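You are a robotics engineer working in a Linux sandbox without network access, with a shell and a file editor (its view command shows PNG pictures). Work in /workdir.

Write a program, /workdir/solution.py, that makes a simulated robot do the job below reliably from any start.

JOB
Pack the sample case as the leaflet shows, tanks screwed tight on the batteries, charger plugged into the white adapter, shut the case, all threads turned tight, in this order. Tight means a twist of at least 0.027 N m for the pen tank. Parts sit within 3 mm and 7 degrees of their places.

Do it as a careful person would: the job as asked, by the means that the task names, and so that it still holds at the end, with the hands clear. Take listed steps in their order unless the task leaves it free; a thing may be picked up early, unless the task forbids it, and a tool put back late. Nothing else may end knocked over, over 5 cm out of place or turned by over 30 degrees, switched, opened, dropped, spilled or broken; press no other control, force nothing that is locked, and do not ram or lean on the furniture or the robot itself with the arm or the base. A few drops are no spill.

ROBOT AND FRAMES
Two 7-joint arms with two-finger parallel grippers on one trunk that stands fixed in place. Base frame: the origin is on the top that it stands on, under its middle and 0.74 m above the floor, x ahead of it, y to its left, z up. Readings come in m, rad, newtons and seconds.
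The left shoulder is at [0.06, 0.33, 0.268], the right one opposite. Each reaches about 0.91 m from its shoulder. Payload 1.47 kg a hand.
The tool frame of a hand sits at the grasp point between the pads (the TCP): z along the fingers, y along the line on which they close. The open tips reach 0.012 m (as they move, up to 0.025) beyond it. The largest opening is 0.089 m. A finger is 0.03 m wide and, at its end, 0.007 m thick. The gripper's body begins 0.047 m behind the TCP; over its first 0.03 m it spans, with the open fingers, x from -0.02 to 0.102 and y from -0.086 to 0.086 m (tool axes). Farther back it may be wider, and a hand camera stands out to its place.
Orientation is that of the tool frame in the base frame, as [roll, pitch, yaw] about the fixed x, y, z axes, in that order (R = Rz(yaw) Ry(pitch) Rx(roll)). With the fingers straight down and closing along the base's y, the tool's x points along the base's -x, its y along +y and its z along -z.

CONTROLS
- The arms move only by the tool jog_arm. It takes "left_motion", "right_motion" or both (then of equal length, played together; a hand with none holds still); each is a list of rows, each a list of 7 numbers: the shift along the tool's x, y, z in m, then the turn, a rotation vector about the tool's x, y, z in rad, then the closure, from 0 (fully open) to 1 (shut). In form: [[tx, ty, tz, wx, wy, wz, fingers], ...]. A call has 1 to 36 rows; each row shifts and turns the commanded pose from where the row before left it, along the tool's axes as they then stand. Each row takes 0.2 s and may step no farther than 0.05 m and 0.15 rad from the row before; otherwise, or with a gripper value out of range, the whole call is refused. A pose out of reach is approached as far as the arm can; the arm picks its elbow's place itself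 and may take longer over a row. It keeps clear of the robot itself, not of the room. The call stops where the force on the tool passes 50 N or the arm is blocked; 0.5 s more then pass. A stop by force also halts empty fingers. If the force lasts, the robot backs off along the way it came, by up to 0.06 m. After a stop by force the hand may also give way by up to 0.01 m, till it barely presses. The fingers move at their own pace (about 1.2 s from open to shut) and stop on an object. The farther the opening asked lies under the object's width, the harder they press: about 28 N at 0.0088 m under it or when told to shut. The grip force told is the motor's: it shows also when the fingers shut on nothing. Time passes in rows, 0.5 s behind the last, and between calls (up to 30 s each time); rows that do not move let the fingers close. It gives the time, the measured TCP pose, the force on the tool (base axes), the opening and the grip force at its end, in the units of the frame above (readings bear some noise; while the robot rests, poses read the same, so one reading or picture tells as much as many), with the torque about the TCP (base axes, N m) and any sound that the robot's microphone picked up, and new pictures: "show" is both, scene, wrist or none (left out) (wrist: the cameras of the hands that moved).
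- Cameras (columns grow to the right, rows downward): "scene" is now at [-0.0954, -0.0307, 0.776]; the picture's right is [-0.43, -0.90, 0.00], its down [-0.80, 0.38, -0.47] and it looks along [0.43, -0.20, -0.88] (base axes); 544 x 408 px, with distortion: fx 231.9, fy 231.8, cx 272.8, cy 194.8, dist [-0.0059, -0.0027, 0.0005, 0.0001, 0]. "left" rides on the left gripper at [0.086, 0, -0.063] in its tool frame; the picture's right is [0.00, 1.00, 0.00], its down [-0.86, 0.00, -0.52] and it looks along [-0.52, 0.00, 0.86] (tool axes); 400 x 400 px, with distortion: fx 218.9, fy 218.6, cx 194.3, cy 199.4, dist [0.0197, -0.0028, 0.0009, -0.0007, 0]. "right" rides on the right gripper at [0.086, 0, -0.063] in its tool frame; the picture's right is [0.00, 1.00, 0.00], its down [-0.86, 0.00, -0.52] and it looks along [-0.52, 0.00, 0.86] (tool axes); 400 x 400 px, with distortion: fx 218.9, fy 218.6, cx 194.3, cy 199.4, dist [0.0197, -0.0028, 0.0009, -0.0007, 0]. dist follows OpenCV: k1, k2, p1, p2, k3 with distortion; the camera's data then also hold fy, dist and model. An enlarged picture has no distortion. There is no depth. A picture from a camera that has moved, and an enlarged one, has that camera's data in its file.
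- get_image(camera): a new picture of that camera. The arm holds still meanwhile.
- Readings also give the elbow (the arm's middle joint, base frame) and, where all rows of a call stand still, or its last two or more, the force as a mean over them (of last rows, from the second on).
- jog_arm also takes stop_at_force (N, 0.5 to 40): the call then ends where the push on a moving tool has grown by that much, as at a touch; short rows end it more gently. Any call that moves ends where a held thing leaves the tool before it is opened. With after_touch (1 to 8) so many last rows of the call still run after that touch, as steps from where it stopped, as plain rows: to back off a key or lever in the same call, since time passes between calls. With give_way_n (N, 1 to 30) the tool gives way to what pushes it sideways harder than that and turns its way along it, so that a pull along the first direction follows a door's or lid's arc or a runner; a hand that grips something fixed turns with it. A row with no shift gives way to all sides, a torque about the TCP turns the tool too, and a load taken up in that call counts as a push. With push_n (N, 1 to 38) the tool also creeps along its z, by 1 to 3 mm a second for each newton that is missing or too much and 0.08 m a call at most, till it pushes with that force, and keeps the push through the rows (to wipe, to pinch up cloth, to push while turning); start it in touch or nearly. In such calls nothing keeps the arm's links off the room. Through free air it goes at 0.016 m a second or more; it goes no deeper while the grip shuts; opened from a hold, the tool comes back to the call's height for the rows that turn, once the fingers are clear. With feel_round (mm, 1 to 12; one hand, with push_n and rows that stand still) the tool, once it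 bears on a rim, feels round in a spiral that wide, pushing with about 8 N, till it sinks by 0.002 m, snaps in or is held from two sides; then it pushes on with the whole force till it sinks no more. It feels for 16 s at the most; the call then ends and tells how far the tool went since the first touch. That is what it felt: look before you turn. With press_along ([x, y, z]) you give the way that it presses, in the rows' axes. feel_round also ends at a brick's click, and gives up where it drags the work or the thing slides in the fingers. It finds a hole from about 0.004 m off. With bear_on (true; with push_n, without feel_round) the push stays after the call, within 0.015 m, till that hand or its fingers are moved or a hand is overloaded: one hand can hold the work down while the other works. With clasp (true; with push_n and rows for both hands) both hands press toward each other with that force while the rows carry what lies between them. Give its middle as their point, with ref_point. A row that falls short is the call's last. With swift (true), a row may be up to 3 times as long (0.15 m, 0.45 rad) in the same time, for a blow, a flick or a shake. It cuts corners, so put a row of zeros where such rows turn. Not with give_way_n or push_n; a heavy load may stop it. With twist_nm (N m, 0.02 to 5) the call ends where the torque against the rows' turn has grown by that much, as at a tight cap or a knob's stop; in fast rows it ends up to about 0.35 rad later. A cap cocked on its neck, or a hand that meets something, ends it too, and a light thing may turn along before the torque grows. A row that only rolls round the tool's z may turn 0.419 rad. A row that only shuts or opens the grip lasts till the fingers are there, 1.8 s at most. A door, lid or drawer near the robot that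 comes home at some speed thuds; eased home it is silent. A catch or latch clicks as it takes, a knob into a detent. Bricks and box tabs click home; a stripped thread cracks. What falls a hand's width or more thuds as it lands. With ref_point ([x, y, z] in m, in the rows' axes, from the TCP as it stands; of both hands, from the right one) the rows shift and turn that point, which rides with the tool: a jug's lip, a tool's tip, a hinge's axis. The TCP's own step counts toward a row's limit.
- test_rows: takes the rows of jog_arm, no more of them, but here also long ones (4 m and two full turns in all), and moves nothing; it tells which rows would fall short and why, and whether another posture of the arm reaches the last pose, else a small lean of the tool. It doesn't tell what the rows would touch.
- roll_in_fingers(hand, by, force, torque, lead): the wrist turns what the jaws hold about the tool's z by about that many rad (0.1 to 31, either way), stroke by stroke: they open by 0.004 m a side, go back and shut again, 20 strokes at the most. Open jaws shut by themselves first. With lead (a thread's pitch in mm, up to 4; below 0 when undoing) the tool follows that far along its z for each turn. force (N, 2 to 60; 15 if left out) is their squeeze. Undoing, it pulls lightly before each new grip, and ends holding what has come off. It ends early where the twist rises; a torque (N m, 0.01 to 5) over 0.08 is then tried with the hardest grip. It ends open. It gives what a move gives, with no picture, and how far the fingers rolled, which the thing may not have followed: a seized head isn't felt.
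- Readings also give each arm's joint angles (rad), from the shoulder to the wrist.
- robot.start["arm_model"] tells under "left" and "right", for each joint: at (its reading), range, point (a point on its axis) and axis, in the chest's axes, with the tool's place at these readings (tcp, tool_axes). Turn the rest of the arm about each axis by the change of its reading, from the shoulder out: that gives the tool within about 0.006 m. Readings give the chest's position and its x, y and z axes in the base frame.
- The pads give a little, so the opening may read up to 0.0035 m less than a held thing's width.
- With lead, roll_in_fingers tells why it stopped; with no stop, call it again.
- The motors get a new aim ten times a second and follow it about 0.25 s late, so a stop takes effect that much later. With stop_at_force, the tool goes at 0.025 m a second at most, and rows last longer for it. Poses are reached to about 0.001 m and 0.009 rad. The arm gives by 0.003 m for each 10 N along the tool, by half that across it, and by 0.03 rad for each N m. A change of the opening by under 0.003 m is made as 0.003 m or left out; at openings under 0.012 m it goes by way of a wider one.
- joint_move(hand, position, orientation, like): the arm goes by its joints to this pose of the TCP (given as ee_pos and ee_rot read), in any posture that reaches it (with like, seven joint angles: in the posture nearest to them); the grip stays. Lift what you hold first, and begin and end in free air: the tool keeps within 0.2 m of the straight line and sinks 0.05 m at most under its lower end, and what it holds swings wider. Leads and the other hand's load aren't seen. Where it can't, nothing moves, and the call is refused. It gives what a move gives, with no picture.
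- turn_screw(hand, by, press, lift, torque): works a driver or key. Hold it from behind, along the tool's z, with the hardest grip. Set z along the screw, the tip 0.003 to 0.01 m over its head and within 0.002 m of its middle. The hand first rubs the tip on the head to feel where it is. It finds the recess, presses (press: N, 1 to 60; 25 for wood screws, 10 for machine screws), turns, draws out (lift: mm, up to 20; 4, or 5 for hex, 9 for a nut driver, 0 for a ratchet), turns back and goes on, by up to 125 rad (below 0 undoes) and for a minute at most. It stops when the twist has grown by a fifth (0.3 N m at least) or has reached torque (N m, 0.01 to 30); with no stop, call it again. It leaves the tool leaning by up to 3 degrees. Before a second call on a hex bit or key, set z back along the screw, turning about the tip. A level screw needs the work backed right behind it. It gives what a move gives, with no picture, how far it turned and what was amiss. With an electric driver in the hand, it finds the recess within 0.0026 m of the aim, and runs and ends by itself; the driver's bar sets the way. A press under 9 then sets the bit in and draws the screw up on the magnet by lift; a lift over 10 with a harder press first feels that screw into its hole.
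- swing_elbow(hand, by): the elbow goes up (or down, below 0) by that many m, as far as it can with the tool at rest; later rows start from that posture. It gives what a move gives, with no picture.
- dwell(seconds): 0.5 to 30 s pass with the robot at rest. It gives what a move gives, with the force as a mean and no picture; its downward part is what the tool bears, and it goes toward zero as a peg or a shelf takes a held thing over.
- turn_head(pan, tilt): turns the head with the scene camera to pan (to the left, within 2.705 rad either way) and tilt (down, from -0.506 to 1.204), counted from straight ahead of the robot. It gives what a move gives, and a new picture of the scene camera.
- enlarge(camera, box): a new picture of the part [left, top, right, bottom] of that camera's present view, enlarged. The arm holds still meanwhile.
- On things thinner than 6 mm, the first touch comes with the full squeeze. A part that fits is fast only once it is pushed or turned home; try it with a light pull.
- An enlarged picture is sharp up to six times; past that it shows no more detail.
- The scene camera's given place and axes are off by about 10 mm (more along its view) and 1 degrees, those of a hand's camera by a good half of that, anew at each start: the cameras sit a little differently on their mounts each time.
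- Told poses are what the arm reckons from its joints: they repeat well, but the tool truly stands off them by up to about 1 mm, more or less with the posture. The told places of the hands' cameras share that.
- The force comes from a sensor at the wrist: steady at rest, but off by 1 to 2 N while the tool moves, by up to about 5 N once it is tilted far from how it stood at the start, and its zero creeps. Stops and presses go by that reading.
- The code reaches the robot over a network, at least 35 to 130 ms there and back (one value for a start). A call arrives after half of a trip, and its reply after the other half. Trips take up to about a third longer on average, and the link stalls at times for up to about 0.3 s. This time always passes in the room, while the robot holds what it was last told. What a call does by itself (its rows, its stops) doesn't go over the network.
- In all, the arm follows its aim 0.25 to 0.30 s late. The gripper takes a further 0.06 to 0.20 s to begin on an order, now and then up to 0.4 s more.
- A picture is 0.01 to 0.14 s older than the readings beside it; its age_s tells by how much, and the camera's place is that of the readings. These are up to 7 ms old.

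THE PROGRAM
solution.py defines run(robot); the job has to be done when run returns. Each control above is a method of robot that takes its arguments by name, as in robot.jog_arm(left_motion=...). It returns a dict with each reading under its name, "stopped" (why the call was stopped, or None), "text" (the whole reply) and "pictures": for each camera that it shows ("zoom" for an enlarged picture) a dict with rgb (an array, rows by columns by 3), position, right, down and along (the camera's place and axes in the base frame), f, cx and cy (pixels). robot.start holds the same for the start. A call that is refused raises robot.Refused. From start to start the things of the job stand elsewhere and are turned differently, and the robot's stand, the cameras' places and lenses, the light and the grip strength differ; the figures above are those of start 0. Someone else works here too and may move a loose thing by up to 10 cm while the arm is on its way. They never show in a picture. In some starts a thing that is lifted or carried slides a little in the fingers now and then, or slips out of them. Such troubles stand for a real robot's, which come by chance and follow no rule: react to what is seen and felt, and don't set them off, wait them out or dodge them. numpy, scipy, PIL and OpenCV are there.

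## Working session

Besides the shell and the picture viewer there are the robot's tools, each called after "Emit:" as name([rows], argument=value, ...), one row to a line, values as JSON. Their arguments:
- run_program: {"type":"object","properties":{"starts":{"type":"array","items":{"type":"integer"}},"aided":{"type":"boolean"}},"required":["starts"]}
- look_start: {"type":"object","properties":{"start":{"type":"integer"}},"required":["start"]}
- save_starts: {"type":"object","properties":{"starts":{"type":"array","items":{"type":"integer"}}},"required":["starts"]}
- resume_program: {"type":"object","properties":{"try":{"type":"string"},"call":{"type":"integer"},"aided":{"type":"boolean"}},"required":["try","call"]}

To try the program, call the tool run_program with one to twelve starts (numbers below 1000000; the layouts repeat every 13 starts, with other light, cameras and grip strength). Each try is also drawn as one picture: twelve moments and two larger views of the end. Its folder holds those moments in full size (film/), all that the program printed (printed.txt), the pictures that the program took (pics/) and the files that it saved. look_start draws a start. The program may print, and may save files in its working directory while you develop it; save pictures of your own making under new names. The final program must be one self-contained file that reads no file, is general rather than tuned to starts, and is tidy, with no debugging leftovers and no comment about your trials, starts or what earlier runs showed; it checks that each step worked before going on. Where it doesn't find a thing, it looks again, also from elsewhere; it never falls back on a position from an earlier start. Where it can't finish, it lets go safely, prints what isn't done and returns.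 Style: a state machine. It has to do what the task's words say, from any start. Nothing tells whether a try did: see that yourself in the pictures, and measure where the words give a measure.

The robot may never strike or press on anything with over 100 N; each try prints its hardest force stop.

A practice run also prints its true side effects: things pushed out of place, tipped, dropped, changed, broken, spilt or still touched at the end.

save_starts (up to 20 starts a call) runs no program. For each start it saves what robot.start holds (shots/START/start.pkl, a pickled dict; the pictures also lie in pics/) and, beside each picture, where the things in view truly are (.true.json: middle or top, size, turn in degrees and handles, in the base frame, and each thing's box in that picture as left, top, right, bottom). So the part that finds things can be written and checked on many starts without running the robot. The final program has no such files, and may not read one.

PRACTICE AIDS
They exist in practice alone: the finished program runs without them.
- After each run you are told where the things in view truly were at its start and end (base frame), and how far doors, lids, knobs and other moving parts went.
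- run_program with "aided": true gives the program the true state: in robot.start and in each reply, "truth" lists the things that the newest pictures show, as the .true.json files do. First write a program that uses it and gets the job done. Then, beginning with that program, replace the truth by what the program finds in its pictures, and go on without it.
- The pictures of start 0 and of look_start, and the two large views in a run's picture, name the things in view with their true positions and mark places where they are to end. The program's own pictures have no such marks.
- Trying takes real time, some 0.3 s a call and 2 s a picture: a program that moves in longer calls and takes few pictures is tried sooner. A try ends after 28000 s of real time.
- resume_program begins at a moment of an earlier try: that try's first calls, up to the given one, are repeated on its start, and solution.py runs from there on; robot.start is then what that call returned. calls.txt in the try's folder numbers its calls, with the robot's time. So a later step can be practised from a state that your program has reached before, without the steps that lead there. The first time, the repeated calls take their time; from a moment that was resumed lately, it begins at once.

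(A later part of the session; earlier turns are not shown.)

```bash
cd /workdir && cat src/e_models.py src/f_parts.py src/g_hand.py
```

```text
# ---------------------------------------------------------------- the fingers and the case as the cameras see them

# Straight edges of a finger (mm): from and to (x, y beyond the pad's face, z beyond the tip), and the way out.
FINGER_EDGES = [((16.05, 6.98, -14), (16.05, 6.98, -5), (1, 1, 0)), ((15.17, 2.8, -1.8), (15.17, 6.2, -1.8), (1, 0, 1)),
                ((-11, 0.06, -1.57), (10, 0.06, -1.57), (0, -1, 1)),
                ((-14.56, 0.06, -30), (-14.56, 0.06, -6), (-1, -1, 0)),
                ((7.99, 13.96, -27), (7.99, 13.96, -14), (1, 1, 0))]

FOAM_TOP = 0.026
HINGE_X = -0.0895
BOTTLE_ROWS = (13.55, -24.45, -62.5, -100.5)
PEN_ROWS = (63.55, 31.55)
COIL_ROWS = (107.55, 81.55, 55.55)
# Openings in the foam (mm; x toward the case's front, y to its left): x0, x1, y0, y1, or x, y and radius.
POCKETS = ([(x - 7.72, x + 7.72, -113.4, 32.4) for x in PEN_ROWS]
           + [(12.5, 80.5, -66.5, -38.5), (14.35, 40.75, 88.75, 110.35), (17.05, 38.05, 50.7, 88.75),
              (3.55, 51.55, 60.55, 82.55), (-33.75, 0.3, 46.85, 68.3), (-75.25, -33.75, 41.9, 73.3),
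              (-39.5, -17.5, -119.6, 34.55)]
           + [(-50.9, -7.7, y - 10.25, y + 10.25) for y in BOTTLE_ROWS]
           + [(-71.25, -50.9, y - 8, y + 8) for y in BOTTLE_ROWS])
ROUND_POCKETS = [(63.5, y, 6.67) for y in COIL_ROWS] + [(-50.5, 100.6, 16.7)]


def finger_outline(opening):
    pieces = []
    for (start, end, out), sign in itertools.product(FINGER_EDGES, (1, -1)):
        points, tangents = along((np.array([start, end]) * MM + (0, opening / 2, finger_tip(opening))) * (1, sign, 1), MM)
        pieces.append((points, tangents, np.tile(np.multiply(out, (1, sign, 1)), (len(points), 1))))
    points, tangents, out = (np.concatenate(column) for column in zip(*pieces))

    def outline(picture, pose):
        across = unit(np.cross(tangents, points - apply(inv(pose), picture.eye)))
        keep = picture.shows(picture.pixels(apply(pose, points)))
        return points[keep], across[keep], np.sign((across * out).sum(1))[keep]
    return outline


def in_pockets(points, grown=0.0):
    """In how many of the foam's openings each point of the case lies."""
    x, y = points[..., 0] / MM, points[..., 1] / MM
    return (sum((x > x0 - grown) & (x < x1 + grown) & (y > y0 - grown) & (y < y1 + grown) for x0, x1, y0, y1 in POCKETS)
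            + sum(np.hypot(x - cx, y - cy) < radius + grown for cx, cy, radius in ROUND_POCKETS))


def pocket_rims():
    """Points on the rims of the openings, and the way from each onto the foam."""
    rims = [along(np.array([(x0, y0, 0), (x1, y0, 0), (x1, y1, 0), (x0, y1, 0)]) * MM, 2.5 * MM, True)
            for x0, x1, y0, y1 in POCKETS]
    rims += [along(np.c_[x + radius * np.cos(SIDES), y + radius * np.sin(SIDES), 0 * SIDES] * MM, 2 * MM, True)
             for x, y, radius in ROUND_POCKETS]
    points, tangents = (np.concatenate(column) for column in zip(*rims))
    out = np.cross(tangents, UP)
    keep = np.all([(in_pockets(points + MM * (out + side * tangents)) == 0)
                   & (in_pockets(points + MM * (side * tangents - out)) > 0) for side in (-1.2, 1.2)], 0)
    border, way = along(np.array([(-85.4, -122.4, 0), (84.5, -122.4, 0), (84.5, 121.6, 0), (-85.4, 121.6, 0)]) * MM, 4 * MM)
    return np.vstack([points[keep], border]), np.vstack([out[keep], np.cross(UP, way)])


RIM_POINTS, RIM_OUT = pocket_rims()


def case_outline(hidden):
    def outline(picture, pose):
        keep = ~picture.conceals(apply(pose, RIM_POINTS), hidden)
        return RIM_POINTS[keep], RIM_OUT[keep], np.ones(keep.sum())
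    return outline


# ---------------------------------------------------------------- the parts

UPRIGHT = turn(y=-90 * DEG)
RACK_HEIGHT = 0.02
BOTTLE_COLOURS = ("red", "yellow", "green", "brown")
PEN_COLOURS = ("white", "purple")


def placed_at(x, y, z, yaw):
    """A pose from millimetres and degrees."""
    return shift(x * MM, y * MM, z * MM) @ turn(z=yaw * DEG)


@dataclass(eq=False)
class Grip:
    """A pose of the tool in a part's frame, the width between the pads there, and how much worse than the best it is."""
    pose: np.ndarray
    width: float
    drawback: float


def grips(width, *ways, base=np.eye(4), flipped=2.5):
    """Grips from above on something that lies along x, each with the camera toward either end.

    A way is (place of the finger's middle along x, depth of its lowest point under the axis, lean of the hand's top
    toward +x) in mm and degrees. The camera sees the part best from the side that the hand leans away from.
    """
    found = []
    for flip, (rank, (place, depth, lean)) in itertools.product((1, -1), enumerate(ways)):
        side, lean = flip * (1 if lean <= 0 else -1), lean * DEG
        height = 4 + 12 * abs(np.sin(lean)) - 4 * np.cos(lean) - depth
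        pose = shift(place * MM, 0, height * MM) @ pointing_down(np.pi * (side < 0), lean * side)
        found.append(Grip(base @ pose @ shift(z=-finger_tip(width * MM)), width * MM, 0.6 * rank + (flipped if flip < 0 else 0)))
    return found


@dataclass(eq=False)
class Part:
    """A thing to pack, and what is known of it.

    seat is its place in the case's frame, mate the part that is still to be joined to it, and pose where it last
    rested. mark tells its ends apart: a spot, the way that the spot faces, and a step from it onto plain colour.
    """
    name: str
    shape: Shape
    colour: str
    grips: list
    seat: np.ndarray = None
    mate: object = None
    is_round: bool = True
    stands: bool = False
    mark: tuple = None
    spare_grips: list = field(default_factory=list)
    height: float = RACK_HEIGHT
    pose: np.ndarray = None
    known: bool = False
    loose: bool = False
    packed: bool = False

    @property
    def centre(self):
        return apply(self.pose, self.shape.middle)

    def join_mate(self):
        self.shape, self.mate = self.shape + self.mate.shape, None


def make_parts():
    """The parts in the leaflet's order. The seats of pens and bottles are set once their tags have been read."""
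    battery = grips(14, (-15.5, 6, -25), (-14, 7, -35), (-33.5, 4.5, 25), (-34, 6, 35))
    tank = grips(14, (27.5, 6, -25), (27.5, 6, -15), (10.5, 5, 20), flipped=np.inf)
    bottle = grips(19, (28.5, 5, -30), (29.5, 6, -35), (28, 4, -25), (30.5, 6, -45))
    adapter = Part("white adapter", ADAPTER, "white", grips(30, (18, 0, -55), (18, 0, -60), flipped=np.inf), is_round=False,
                   mark=((0, 0, 0), (-1, 0, 0), (0, 0, 0.007)),
                   spare_grips=grips(40, (0, 3, 0), (0, 3, -20), (0, 3, 20), (0, 3, -35), (0, 3, 35),
                                     base=placed_at(20, 0, 0, 90), flipped=0.5))
    parts = [Part(f"{colour} battery", battery_shape(colour), colour, battery, mate=Part(f"tank {number}", TANK, "blue", tank),
                  mark=((-0.016, 0, 0.007), UP, (0.006, 0, 0))) for number, colour in enumerate(PEN_COLOURS, 1)]
    parts += [Part("car adapter", CAR_ADAPTER, "black", grips(19.6, (45.5, 5, -25), (46.5, 5, -35)),
                   placed_at(27.55, 109.55, 1.7, -90)),
              Part("charger", CHARGER, "black", grips(20, (-9, 4, -45), (-10, 4, -52), flipped=np.inf),
                   placed_at(-34.5, 57.6, 0.6, 180), adapter, is_round=False)]
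    parts += [Part(f"{colour} bottle", bottle_shape(colour), colour, bottle) for colour in BOTTLE_COLOURS]
    parts += [Part("tin", TIN, "orange", grips(31.4, (6, 0, -40), (6, 0, -33), (6, 0, -48), base=shift(0.0095) @ inv(UPRIGHT)),
                   placed_at(-50.5, 100.6, -6.7, 180) @ UPRIGHT, stands=True, height=0.014)]
    parts += [Part(f"coil {number}", COIL, "white", grips(13, (0, 0, 0), base=shift(0.011) @ inv(UPRIGHT), flipped=0),
                   placed_at(63.5, y, -7.7, 90) @ UPRIGHT, stands=True) for number, y in enumerate(COIL_ROWS, 1)]
    return parts


# ---------------------------------------------------------------- one hand

class Hand:
    """An arm with its gripper and camera.

    aim is the commanded pose, entry the pose in free air from which the present work began, part what the hand
    holds, and hold that part's pose in the tool frame.
    """

    def __init__(self, cell, side):
        self.cell, self.side = cell, side
        self.arm = Arm(cell.readings, side)
        view = cell.readings["pictures"][side]
        self.mount = inv(self.tool) @ frame(view["position"], view["right"], view["along"])
        self.focal, self.centre, self.width = view["f"], np.array([view["cx"], view["cy"]]), len(view["rgb"])
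        self.aim, self.closure, self.grey = self.tool, 0.0, None
        self.entry = self.part = self.hold = self.held_width = None

    def read(self, name):
        return np.array(self.cell.readings[f"{self.side}_{name}"], float)

    @property
    def tool(self):
        pose = shift(*self.read("ee_pos"))
        pose[:3, :3] = Rotation.from_euler("xyz", self.read("ee_rot")).as_matrix()
        return pose

    @property
    def opening(self):
        return float(self.read("grip_width"))

    @property
    def held(self):
        return self.tool @ self.hold

    @property
    def other(self):
        return self.cell.hands["left" if self.side == "right" else "right"]

    def load(self, shape=None, hold=None):
        """Balls round a held shape (by default the part now held), in the tool frame."""
        if shape is None and self.part is None:
            return NO_LOAD
        balls = (shape or self.part.shape).balls()
        return np.c_[apply(self.hold if hold is None else hold, balls[:, :3]), balls[:, 3]]

    def balls(self, joints=None, opening=None):
        riders = np.vstack([BODY_BALLS * MM, finger_balls(opening or self.opening), self.load()])
        return self.arm.balls(self.read("joint angles") if joints is None else joints, riders)

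    def planner(self, opening=None, load=None, others=None):
        return Planner(self.arm, self.read("joint angles"), opening or self.opening,
                       self.load() if load is None else load, self.cell.obstacles(), others or self.other.balls())

    def act(self, control, **arguments):
        """A control that moves this arm; tells whether it ended at a touch or twist that it was told to stop at."""
        reply = self.cell.call(control, **arguments)
        short = [text for name, text in reply.items() if "out of reach" in name]
        if reply["stopped"] or short or "push_n" in arguments or control == "roll_in_fingers":
            self.aim = self.tool
        if short:
            raise Trouble(f"the {self.side} hand is out of reach: {short[0]}")
        if self.part and (self.opening < 0.4 * self.held_width or "left the tool" in (reply["stopped"] or "")):
            part, pose, self.part = self.part, self.held, None
            part.pose, part.known = pose, False
            raise Trouble(f"the {part.name} slipped out of the {self.side} hand")
        if reply["stopped"] and "asked" not in reply["stopped"]:
            raise Trouble(f"the {self.side} hand was stopped: {reply['stopped']}")
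        return bool(reply["stopped"])

    def jog(self, rows, **options):
        return self.act("jog_arm", **{f"{self.side}_motion": [[*map(float, row), self.closure] for row in rows]}, **options)

    def follow(self, poses, **options):
        """Move through poses that lie close together; tells whether a touch ended the move."""
        rows = [offset(np.eye(4), inv(before) @ after) for before, after in zip([self.aim] + poses, poses)]
        self.aim = poses[-1]
        return any(self.jog(rows[first:first + 36], **options) for first in range(0, len(rows), 36))

    def move(self, goal, speed=0.1, **options):
        """A straight move; tells whether a touch ended it."""
        change = offset(self.aim, goal)
        count = int(max(np.linalg.norm(change[:3]) / (0.2 * speed), np.linalg.norm(change[3:]) / 0.12)) + 1
        return self.follow([nudge(self.aim, change * step / count) for step in range(1, count + 1)], **options)

    def creep(self, goal, what):
        """A slow straight move close by other things, on which nothing should be touched."""
        if self.move(goal, 0.025, stop_at_force=6):
            raise Trouble(f"the {self.side} hand met something on its way to {what}")

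    def settle(self, goal, point, tolerance=0.3 * MM):
        """A short move, corrected until a point of the tool lies where it should."""
        self.move(goal, 0.03)
        for attempt in range(6):
            error = apply(goal, point) - apply(self.tool, point)
            if np.linalg.norm(error * (1, 1, 0.5)) < tolerance * (1 + 0.15 * attempt):
                break
            self.move(shift(*0.7 * error) @ self.aim)

    def travel(self, goal, joints):
        """Go to a pose in a chosen posture, round everything that is in the way."""
        path = self.planner().route(joints)
        if path is None:
            raise Trouble(f"no free way for the {self.side} hand")
        stops, self.entry = [], None
        for start, end in zip([self.read("joint angles")] + path, path):
            stops += list(np.linspace(start, end, int(np.abs((end - start) * (1, 1, 1, 1, 1, 1, 0.5)).max() / 0.7) + 2)[1:])
        for stop in stops:
            pose = goal if stop is stops[-1] else self.arm.tool(stop)
            angles = Rotation.from_matrix(pose[:3, :3]).as_euler("xyz")
            self.act("joint_move", hand=self.side, position=pose[:3, 3].tolist(), orientation=angles.tolist(),
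                     like=stop.tolist())
            self.aim = pose
        self.entry = goal

    def reach(self, choices):
        """Go to the first pose of the first choice whose further poses can then be reached in straight moves."""
        for poses in choices:
            planner = self.planner()
            for _, joints in planner.postures(poses, WORK_MARGIN)[:3]:
                if planner.route(joints) is not None:
                    self.travel(poses[0], joints)
                    return poses
        raise Trouble(f"the {self.side} hand finds no free posture")

    @property
    def parking(self):
        return np.array(OUT_OF_THE_WAY if self.side == "left" and self.part is None else PARKING[self.side])

    def park(self, joints=None):
        joints = self.parking if joints is None else np.array(joints)
        if np.abs(joints - self.read("joint angles")).max() > 0.2:
            self.travel(self.arm.tool(joints), joints)

    def open_to(self, opening):
        self.closure = float(np.clip(1 - opening / FULL_OPENING, 0, 1))
        self.jog([np.zeros(6)])

    def grasp(self, part, pose, width):
        """Shut the fingers on a part that lies at this pose. The pads centre it and turn it parallel to themselves."""
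        before = self.opening
        self.open_to(0)
        if abs(self.opening + MM - width) > 3 * MM:
            self.open_to(before)
            raise Trouble(f"the {self.side} hand did not get hold of the {part.name}")
        hold = inv(self.tool) @ pose @ shift(*part.shape.middle)
        gripped_side = unit(hold[1, :3] * (0, 1, 1) if part.is_round else np.round(hold[1, :3]))
        hold = nudge(hold, np.r_[0, -hold[1, 3], 0, np.cross(hold[:3, :3] @ gripped_side, (0, 1, 0))])
        self.part, self.hold, self.held_width = part, hold @ shift(*-part.shape.middle), self.opening

    def release(self, gap):
        part, pose, self.part = self.part, self.held, None
        self.open_to(self.opening + 2 * gap)
        part.pose, part.known = pose, True

    def viewing(self, point, distance, yaw, slant=0.0):
        """The pose from which the camera looks at a point, slanted from the vertical toward the heading yaw."""
        camera = shift(*point) @ turn(z=yaw) @ turn(y=slant) @ frame(distance * UP, (0, -1, 0), -UP)
        return camera @ inv(self.mount)

    def look(self, points=None, margin=0.0):
        """An enlarged picture of the points with a margin round them, or the whole view."""
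        camera, low, size = self.tool @ self.mount, np.zeros(2), self.width
        if points is not None:
            local = apply(inv(camera), points)
            local[:, 2] = np.maximum(local[:, 2], 0.03)
            pixels = np.clip(self.centre + self.focal * local[:, :2] / local[:, 2:], 0, self.width)
            size = np.ptp(pixels, axis=0).max() + 2 * margin * self.focal / local[:, 2].mean()
            size = int(np.clip(size, self.width / 6 + 1, self.width))
            low = np.clip((pixels.min(0) + pixels.max(0) - size) / 2, 0, self.width - size)
        return self.develop(self.enlarge(*map(int, low), size))

    def overview(self):
        """Nearly the whole view, sharper than one picture shows it. The first one gives the camera's grey."""
        size = int(0.44 * self.width)
        starts = self.width // 2 + 4 - size, self.width // 2 - 4
        shot = stitch([self.enlarge(left, top, size) for top in starts for left in starts])
        if self.grey is None:
            self.grey = self.develop(shot).grey()
        return self.develop(shot)

    def enlarge(self, left, top, size):
        return self.cell.call("enlarge", camera=self.side, box=[left, top, left + size, top + size])["pictures"]["zoom"]

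    def develop(self, shot):
        return Picture(shot, self.tool @ self.mount, 0.0 if self.grey is None else self.grey)

    def calibrate(self):
        """Find how the camera really sits, from the edges of its own fingers, shut and open."""
        nominal, tool, views = self.mount, np.eye(4), []
        for opening, sides, margin in ((0.014, [(1, -1)], 0.02), (FULL_OPENING, [(1,), (-1,)], 0.008)):
            self.open_to(opening)
            for signs in sides:
                corners = [(x, sign * (self.opening / 2 + y), finger_tip(self.opening) - z)
                           for sign in signs for x in (-0.016, 0.016) for y in (0, 0.012) for z in (0, 0.025)]
                picture = self.look(apply(self.tool, corners), margin)
                picture.pose, picture.eye = nominal, nominal[:3, 3]
                views.append((picture, finger_outline(self.opening)))
            if len(views) == 1:
                moves = np.eye(6)[:3] * 2 * MM
                score = contrast_score(picture, *views[0][1](picture, tool), 1.2 * MM)
                tool = search(score, lattice(tool, moves, (10, 10, 10)), moves)[0][0]
            tool, share = fit(views, tool, [10 * MM] * 3 + [0.008] * 3, 1.5 * MM, prior=np.eye(4))
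            if share < 0.7:
                self.mount = nominal
                raise Trouble(f"the {self.side} camera does not make out its fingers")
            self.mount = inv(tool) @ nominal

    def hides(self, eye, points, margin=0.8 * MM):
        return hidden_by_fingers(self.tool, self.opening, eye, points, margin)
```

```bash
cd /workdir && cat src/h_cell.py src/h_finder.py src/i_handling.py
```

```text
# ---------------------------------------------------------------- the work cell

LID_LENGTH, LID_THICKNESS, LID_OPEN = 0.178, 0.022, 98.5 * DEG
# Postures in which a hand waits low over the table, and one in which the empty left arm leaves the most room.
PARKING = {"left": (-0.29, -0.31, 0.53, 2.53, 0.2, 0.9, 0.09), "right": (-0.6, 0.25, -0.33, 1.95, 0.1, 0.96, -0.98)}
OUT_OF_THE_WAY = (1.16, 0.1, -1.05, 1.45, 0.1, 1.6, 0.1)


class Cell:
    """The robot, its hands, and what is known of the case and the parts."""

    def __init__(self, robot):
        self.robot, self.readings, self.sounds = robot, dict(robot.start), []
        self.hands = {side: Hand(self, side) for side in ("left", "right")}
        self.items = make_parts()
        self.case, self.case_known = None, False

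    def call(self, control, **arguments):
        try:
            reply = getattr(self.robot, control)(**arguments)
        except self.robot.Refused as refusal:
            raise Trouble(f"{control} was refused: {refusal}") from refusal
        self.readings.update(reply)
        self.sounds += [reply["heard"]] if "heard" in reply else []
        return reply

    @property
    def parts(self):
        """The items to pack, and the parts that are still to be joined to them."""
        return self.items + [item.mate for item in self.items if item.mate]

    def holder(self, part):
        return next((hand for hand in self.hands.values() if hand.part is part), None)

    def whereabouts(self):
        """The pose of each part whose place is known."""
        return {part: self.holder(part).held if self.holder(part) else self.case @ part.seat if part.packed else part.pose
                for part in self.parts if part.known}

    def lid(self, angle=LID_OPEN):
        """The lid's frame: from the hinge, x along it and z out through its top."""
        return self.case @ shift(HINGE_X) @ turn(y=-angle)

    def lid_box(self):
        if self.case is None:
            return shift(0.2, -0.24, 0.1), (0.1, 0.18, 0.112)
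        return self.lid() @ shift(0.09, 0, 0.011), (0.093, 0.126, 0.014)

    def obstacles(self):
        return ROOM + [self.lid_box()]

    def screen(self, but=None, margin=0.8 * MM):
        """A function of an eye and points: which sight lines pass through or close by a finger, or a held or packed part."""
        things = [(part.shape, inv(pose)) for part, pose in self.whereabouts().items()
                  if part is not but and (part.packed or self.holder(part))]
        fingers = [(hand.tool, hand.opening) for hand in self.hands.values()]

        def hidden(eye, points):
            behind = [hidden_by_fingers(tool, opening, eye, points, margin) for tool, opening in fingers]
            behind += [shape.cast(apply(to_shape, eye), apply(to_shape, points), margin)[1] >= 0 for shape, to_shape in things]
            return np.any(behind, 0)
        return hidden

    def measure_case(self, picture):
        outline = case_outline(self.screen(margin=2 * MM))
        level = shift(*self.case[:2, 3], FOAM_TOP) @ turn(z=heading(self.case[:3, 0]))
        moves, share = np.eye(6)[[0, 1, 5]] * [[2 * MM], [2 * MM], [DEG]], 0.0
        if len(outline(picture, level)[0]) > 40:
            score = contrast_score(picture, *outline(picture, level), 1.5 * MM)
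            start = search(score, lattice(level, moves, (5, 5, 3)), moves)[0][0]
            case, share = fit([(picture, outline)], start, [0.01, 0.01, 0.001, 0.003, 0.003, 0.1], 2 * MM)
        self.case_known = share > 0.75
        if not self.case_known:
            raise Trouble("the case is not where it was")
        self.case = case

    def check_case(self, hand):
        self.measure_case(hand.look(apply(self.case, RIM_POINTS)))

    def measure_resting(self, picture, part):
        hidden = self.screen(part)
        counts = (6, 6, 0, 0, 0, 0 if part.stands else 3)
        start, score = match(picture, part.shape, part.pose, counts, hidden)
        pose, share = fit([(picture, shape_outline(part.shape, hidden))], start, [5 * MM, 5 * MM, 0.5 * MM, 0.01, 0.01, 0.001 if part.stands else 0.1],
                          2 * MM, pivot=part.shape.middle)
        self.note("resting", part.name, score, share)
        part.known = score > 0.3 and share > 0.5
        if not part.known:
            raise Trouble(f"the {part.name} is not where it was")
        part.pose = pose

    def follow_slide(self, picture, holder, outline, spread):
        """The pose of a held part and the share of its outline found; it may have slid or turned between the pads."""
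        views, held, axes = [(picture, outline)], holder.held, holder.tool[:3, :3]
        pivot = apply(inv(holder.hold), (0, 0, finger_tip(holder.opening) - 0.008))
        pose, share = fit(views, held, spread, 1.5 * MM, axes, pivot=pivot)
        self.note("   still", share, offset(holder.hold @ shift(*pivot), inv(holder.tool) @ pose @ shift(*pivot)) * [1e3, 1e3, 1e3, 57, 57, 57])
        if share < 0.8 and len(outline(picture, held)[0]) >= 8:
            score = contrast_score(picture, *outline(picture, held), 0.7 * MM)
            found = search_near(score, held, [1.2 * MM] * 3 + [3 * DEG] * 3, (7, 0, 7, 0, 4, 0), pivot, axes)[0]
            for start in (held, *found[:2]):
                slid, slid_share = fit(views, start, np.maximum(spread, (2 * MM, 0, 3 * MM, 0, 0.04, 0)), 1.5 * MM, axes, held, pivot)
                self.note("   slid?", slid_share, offset(holder.hold @ shift(*pivot), inv(holder.tool) @ slid @ shift(*pivot)) * [1e3, 1e3, 1e3, 57, 57, 57])
                if slid_share > share + 0.12:
                    pose, share = slid, slid_share
        return pose, share

    def measure_held(self, hand, picture):
        """Find how a part lies in the camera's own hand. A slide shows in the edges that run from pad to pad."""
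        outline = shape_outline(hand.part.shape, self.screen(hand.part), ("cream",))

        def crosswise(picture, pose):
            points, across, brighter = outline(picture, pose)
            keep = np.abs(across @ hand.hold[1, :3]) < 0.75
            return points[keep], across[keep], brighter[keep]

        pose, share = self.follow_slide(picture, hand, crosswise, [MM, 0.1 * MM, 0.7 * MM, 0.001, 0.002, 0.001])
        pose, whole = fit([(picture, outline)], pose, [0.01 * MM, 0.3 * MM, 0.01 * MM, 0.005, 0.0002, 0.005], MM,
                          hand.tool[:3, :3], pivot=hand.part.shape.middle)
        self.note("held", hand.part.name, share, whole, offset(hand.hold @ shift(*hand.part.shape.middle), inv(hand.tool) @ pose @ shift(*hand.part.shape.middle)) * [1e3, 1e3, 1e3, 57, 57, 57])
        if max(share, whole) < 0.45:
            raise Trouble(f"the {hand.part.name} is not made out in the {hand.side} hand")
        hand.hold = inv(hand.tool) @ pose

    def sight(self, picture, holder):
        """The pose of a part in the other hand, whose place the two arms do not reckon quite alike."""
        outline = shape_outline(holder.part.shape, self.screen(holder.part), ())
        pose, share = self.follow_slide(picture, holder, outline, [MM] * 3 + [0.01, 0.02, 0.01])
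        self.note("sight", holder.part.name, share, offset(holder.held, pose) * [1e3, 1e3, 1e3, 57, 57, 57])
        if share < 0.45:
            raise Trouble(f"the {holder.part.name} is not made out from the other hand")
        return aligned(pose, holder.held) if holder.part.is_round else pose

    def check_hold(self, hand):
        self.measure_held(hand, hand.look(hand.part.shape.points(hand.held), 0.012))


# ---------------------------------------------------------------- finding things

# Where a hand looks (x, y), and toward which side its camera stands back from there (degrees). Three views cover the work.
VIEWS = [("right", 0.29, -0.25, 0), ("right", 0.24, -0.55, 0), ("left", 0.26, 0.05, 0), ("left", 0.28, 0.2, -30),
         ("left", 0.28, -0.06, 35), ("right", 0.28, -0.42, -35), ("right", 0.28, -0.7, 30), ("right", 0.33, -0.1, -20)]
# Places on the table where a part may be put down for a while, the handiest first.
SPOTS = sorted(((x, y, 0.0) for x in np.arange(0.21, 0.4, 0.03) for y in np.arange(0.1, 0.32, 0.03)),
               key=lambda spot: np.hypot(spot[0] - 0.33, spot[1] - 0.24))


class Finder:
    """Searches overviews for the case, the parts and clear spots."""

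    def __init__(self, cell):
        self.cell, self.clear = cell, {}

    def missing(self):
        return [part for part in self.cell.parts if not part.known]

    def visit(self, side, x, y, toward):
        hand = self.cell.hands[side]
        hand.other.park()
        if hand.part is None:
            hand.open_to(FULL_OPENING)
        hand.reach([hand.viewing((x, y, RACK_HEIGHT), 0.31, (toward + swing) * DEG, slant * DEG)]
                   for slant in (30, 40) for swing in (0, -20, 20))
        return self.overview(hand)

    def overview(self, hand):
        """A picture and what hides things in it. The case is sought in it at once if its place is not known."""
        picture = hand.overview()
        if not self.cell.case_known:
            self.find_case(picture)
        hidden = self.cell.screen(margin=2 * MM)
        self.note_spots(picture, hidden)
        return picture, hidden

    def find_case(self, picture):
        cell, before = self.cell, self.cell.case
        places = work_grid(5 * MM, FOAM_TOP)
        places = places[picture.shows(picture.pixels(places))]
        tones = picture.sample(picture.tones, picture.pixels(places)[None])[0]
        places = places[(np.abs(np.diff(tones)).max(1) < 0.1) & (np.abs(tones.mean(1)) < 0.7)]
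        if not len(places):
            return
        score = contrast_score(picture, RIM_POINTS[::7], RIM_OUT[::7], 1.0, 4 * MM)
        moves = np.eye(6)[[0, 1, 5]] * [[3 * MM], [3 * MM], [2 * DEG]]
        poses = spread_out(places, [turn(z=yaw * DEG) for yaw in range(-72, 73, 4)])
        cell.case = search(score, poses, moves, 20)[0][0]
        try:
            cell.measure_case(picture)
            if before is None:
                self.read_tags(picture)
        except Trouble:
            cell.case, cell.case_known = before, False

    def read_tags(self, picture):
        """Give each bottle and pen the pocket that bears its colour."""
        def agreement(colour, x, y):
            spots = apply(self.cell.case, np.array([(x + dx, y + dy, 0) for dx in (-2, 0, 2) for dy in (-1, 1)]) * MM)
            return picture.sample(picture.likeness(colour), picture.pixels(spots)[None]).mean()

        rows = max(itertools.permutations(BOTTLE_ROWS),
                   key=lambda rows: sum(agreement(colour, -78.6, y) for colour, y in zip(BOTTLE_COLOURS, rows)))
        seats = {f"{colour} bottle": placed_at(-8.5, y, -0.2, 180) for colour, y in zip(BOTTLE_COLOURS, rows)}
        if min(agreement(colour, -78.6, y) for colour, y in zip(BOTTLE_COLOURS, rows)) < 0.1:
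            raise Trouble("the tags cannot be read")
        rows = sorted(PEN_ROWS, key=lambda x: agreement("purple", x, -118.2))
        seats |= {f"{colour} battery": placed_at(x, -31, -0.75, 90) for colour, x in zip(PEN_COLOURS, rows)}
        for item in self.cell.items:
            item.seat = seats.get(item.name, item.seat)

    def note_spots(self, picture, hidden):
        """A spot is clear where the picture shows no edge round it."""
        detail = np.abs(cv2.GaussianBlur(picture.tones, (0, 0), 2) - cv2.GaussianBlur(picture.tones, (0, 0), 5)).max(2)
        disc = np.array([(x, y, 0) for x in range(-40, 41, 2) for y in range(-40, 41, 2) if np.hypot(x, y) <= 40]) * MM
        for spot in SPOTS:
            if not picture.conceals(spot + disc[::10], hidden).any():
                self.clear[spot] = picture.sample(detail, picture.pixels(spot + disc)[None]).max() < 0.02

    def clear_spots(self, part):
        others = [other.shape.points(pose) for other, pose in self.cell.whereabouts().items()
                  if other is not part and not self.cell.holder(other)]
        return [spot for spot in SPOTS
                if self.clear.get(spot) and all(np.linalg.norm(points - spot, axis=1).min() > 0.05 for points in others)]

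    def find_parts(self, views):
        """Look for all that is missing; the parts with strong colours first, as they rule places out for the others."""
        for part in sorted(self.missing(), key=lambda part: (part.colour in SHADES, -part.shape.size[0])):
            found = [self.examine(picture, hidden, part, pose) for picture, hidden in views
                     for pose in self.hunches(picture, hidden, part)]
            self.cell.note("find", part.name, np.array(sorted([f[0] for f in found])[::-1][:5]))
            merit, pose = max(found, key=lambda candidate: candidate[0], default=(0, None))
            if merit > 0.55:
                part.pose, part.known = pose, True

    def open_places(self, picture, hidden, height):
        """Points of a level that the picture shows, away from the lid and the parts that are known."""
        places = work_grid(3 * MM, height)
        places = places[picture.shows(picture.pixels(places), 8)]
        free = ~hidden(picture.eye, places)
        if self.cell.case_known:
            free &= box_distance(self.cell.case, (0.088, 0.125, 0.03), places) > 5 * MM
            for share in np.linspace(0, 0.8, 20):
                free &= box_distance(*self.cell.lid_box(), places + share * (picture.eye - places)) > 5 * MM
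        for part, pose in self.cell.whereabouts().items():
            free &= box_distance(pose @ shift(*part.shape.middle), part.shape.size / 2, places) > 4 * MM
        return places[free]

    def hunches(self, picture, hidden, part, count=4):
        """The poses, well apart, at which the part's colours roughly agree with the picture."""
        stance = (turn(z=np.pi) @ UPRIGHT if part.stands else np.eye(4)) @ shift(*-part.shape.middle)
        places = self.open_places(picture, hidden, part.height)
        likeness = picture.likeness(part.colour).astype(np.float32)
        blobs = cv2.GaussianBlur(likeness, (0, 0), 4) - cv2.GaussianBlur(likeness, (0, 0), 25)
        places = places[np.argsort(-picture.sample(blobs, picture.pixels(places + 0.007 * UP)[:, None])[:, 0])[:1500]]
        poses = spread_out(places, [turn(z=yaw * DEG) @ stance for yaw in range(0, 1 if part.stands else 360, 12)])
        score = colour_score(picture, part.shape, apply(inv(stance), 0.3 * UP), 2.5 * MM)
        values, middles = in_batches(score, poses), apply(poses, part.shape.middle)
        for _ in range(count):
            best = values.argmax()
            if values[best] < 0.25:
                return
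            yield poses[best]
            values[np.linalg.norm(middles - middles[best], axis=1) < 0.02] = 0

    def examine(self, picture, hidden, part, pose):
        """A hunch made exact, with whichever end ahead suits better: its merit and its pose."""
        to_middle, found = shift(*part.shape.middle), []
        for swing in (0,) if part.stands else (0, np.pi):
            start = nudge(pose @ to_middle, np.r_[0, 0, 0, 0, 0, swing]) @ inv(to_middle)
            for shifts, turns in ((4, 7), (1, 2)):
                start = match(picture, part.shape, start, (shifts, shifts, 0, 0, 0, 0 if part.stands else turns), hidden)[0]
            exact, share = fit([(picture, shape_outline(part.shape, hidden))], start,
                               [5 * MM, 5 * MM, 0.7 * MM, 0.01, 0.01, 0.001 if part.stands else 0.1], 2 * MM, pivot=part.shape.middle)
            score = colour_score(picture, part.shape, apply(inv(exact), picture.eye), MM)(exact[None])[0]
            merit = score * np.sqrt(share)
            found.append((merit + 0.3 * mark_contrast(picture, part, exact), merit, exact))
        return max(found, key=lambda candidate: candidate[0])[1:]


def mark_contrast(picture, part, pose):
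    """How plainly a part's mark shows, from 0 to 1; where it faces away, nothing speaks for it or against it."""
    if part.mark is None:
        return 0.0
    spot, facing, step = map(np.array, part.mark)
    if angle_between(facing, apply(inv(pose), picture.eye) - spot) > 78 * DEG:
        return 0.25
    mark, *sides = picture.sample(picture.likeness(part.colour), picture.pixels(apply(pose, [spot, spot - step, spot + step]))[None])[0]
    return np.clip(np.mean(sides) - mark, 0, 1)


# ---------------------------------------------------------------- picking and placing

LIFT = 0.05
PLAY = 0.004


def effort(hand, part, grip, pose, loaded=True):
    """How awkward it is for a hand to come down on a part at this pose; infinite where it cannot."""
    tool, load = pose @ grip.pose, hand.load(part.shape, inv(grip.pose)) if loaded else NO_LOAD
    parked = hand.other.balls(hand.other.parking)
    found = hand.planner(grip.width + 2 * PLAY, load, parked).postures([raised(tool, LIFT), tool], WORK_MARGIN)
    return found[0][0] if found else np.inf


def choose_grip(hands, part, pose, ways, goals):
    """The cost, hand, grip and pose of the best way to take a part and bring it to each goal in turn.

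    Each goal is a list of poses, of which one has to be reached. A standing round part may be taken from any side.
    """
    best = np.inf, None, None, None
    rolls = np.array([0, 1, -1, 2, -2, 3, -3, 4]) * 45 * DEG if part.stands else [0.0]
    for grip, hand in itertools.product(ways, hands):
        cost = grip.drawback + 0.5 * hands.index(hand)
        for choices in goals:
            if cost + 0.7 < best[0]:
                cost += min(effort(hand, part, grip, goal) for goal in choices)
        for roll in rolls:
            if cost + 1.5 * abs(roll) + 0.7 < best[0]:
                total = cost + 1.5 * abs(roll) + effort(hand, part, grip, pose @ turn(x=roll), loaded=False)
                best = min(best, (total, hand, grip, pose @ turn(x=roll)), key=lambda option: option[0])
    return best


def pick(cell, hand, part, grip):
    hand.other.park()
    hand.open_to(grip.width + 2 * PLAY)
    hand.reach([[raised(part.pose @ grip.pose, LIFT)]])
    cell.measure_resting(hand.look(part.shape.points(part.pose), 0.018), part)
    tool = part.pose @ grip.pose
    hand.move(raised(tool, 0.025))
    hand.settle(raised(tool, 0.02), (0, 0, 0.02), 0.6 * MM)
    hand.creep(raised(hand.aim, -0.02), f"the {part.name}")
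    hand.grasp(part, part.pose, grip.width)
    hand.move(raised(hand.aim, LIFT), 0.05)
    hand.entry = hand.aim


def withdraw(hand, gap):
    """Let go and lift the fingers clear."""
    hand.release(gap)
    hand.move(raised(hand.aim, LIFT), 0.05)
    hand.entry = hand.aim


def put_down(cell, hand, goal):
    """Lower the held part at a pose until it rests there."""
    part, tool = hand.part, goal @ inv(hand.hold)
    hand.other.park()
    hand.reach([[raised(tool, LIFT), tool]])
    cell.check_hold(hand)
    tool = goal @ inv(hand.hold)
    hand.creep(raised(tool, 0.008), "the table")
    if not hand.move(raised(tool, -0.004), 0.006, stop_at_force=3):
        raise Trouble(f"the {part.name} found no rest")
    withdraw(hand, PLAY)


def place(cell, hand):
    """Lower the held part into its pocket; where it bears on the rim, try a little to the sides."""
    part = hand.part
    hand.other.park()
    tool = cell.case @ part.seat @ inv(hand.hold)
    hand.reach([[raised(tool, LIFT), tool]])
    depth = FOAM_TOP - part.shape.points(cell.case @ part.seat)[:, 2].min()
    cell.check_case(hand)
    seat = cell.case @ part.seat
    for height in (depth + 0.012, depth + 0.003):
        cell.check_hold(hand)
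        hand.creep(raised(seat @ inv(hand.hold), height), "the case")
    tool, middle = seat @ inv(hand.hold), apply(hand.hold, part.shape.middle)
    ahead = unit(seat[:3, 2 if part.stands else 0] * (1, 1, 0))
    for forth, aside in ((0, 0), (1, 0), (-1, 0), (0, 1), (0, -1), (2, 0), (-2, 0)):
        hand.settle(shift(*0.8 * MM * (forth * ahead + aside * np.cross(UP, ahead))) @ raised(tool, height), middle)
        hand.move(raised(hand.aim, -height - MM), 0.008, stop_at_force=4)
        short = (apply(hand.tool, middle) - apply(tool, middle))[2]
        cell.note("seat", part.name, (apply(hand.tool, middle) - apply(tool, middle)) @ cell.case[:3, :3] / MM, hand.read("wrist_force"))
        if short < 0.55 * depth:
            withdraw(hand, 2.5 * MM)
            part.packed = True
            hand.open_to(hand.opening + 0.035)
            return check_seat(cell, hand.look(part.shape.points(seat), 0.012), part)
    raise Trouble(f"the {part.name} does not go into its pocket")


def check_seat(cell, picture, part):
    """Make sure that a part lies in its pocket; if it does not, it counts as still to be found and packed."""
    seat, screen = cell.case @ part.seat, cell.screen(part)

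    def hidden(eye, points):
        return screen(eye, points) | (points[:, 2] < seat[2, 3] - part.seat[2, 3] - 1.5 * MM)

    pose, share = fit([(picture, shape_outline(part.shape, hidden))], seat, [2 * MM, 2 * MM, 0.05 * MM, 0.002, 0.002, 0.04], 2 * MM,
                      pivot=part.shape.middle)
    error = offset(seat @ shift(*part.shape.middle), pose @ shift(*part.shape.middle))
    score = colour_score(picture, part.shape, apply(inv(pose), picture.eye), MM,
                         lambda points: picture.conceals(apply(pose, points), hidden))(pose[None])[0]
    cell.note("seated", part.name, score, share, error[:3] @ cell.case[:3, :3] / MM, error[3:] @ cell.case[:3, :3] / DEG)
    if share < 0.3 or np.linalg.norm(error[:3]) > 4 * MM or angle_between(pose[:3, 0], seat[:3, 0]) > 7 * DEG:
        part.packed = part.known = False
        raise Trouble(f"the {part.name} does not lie in its pocket")
```

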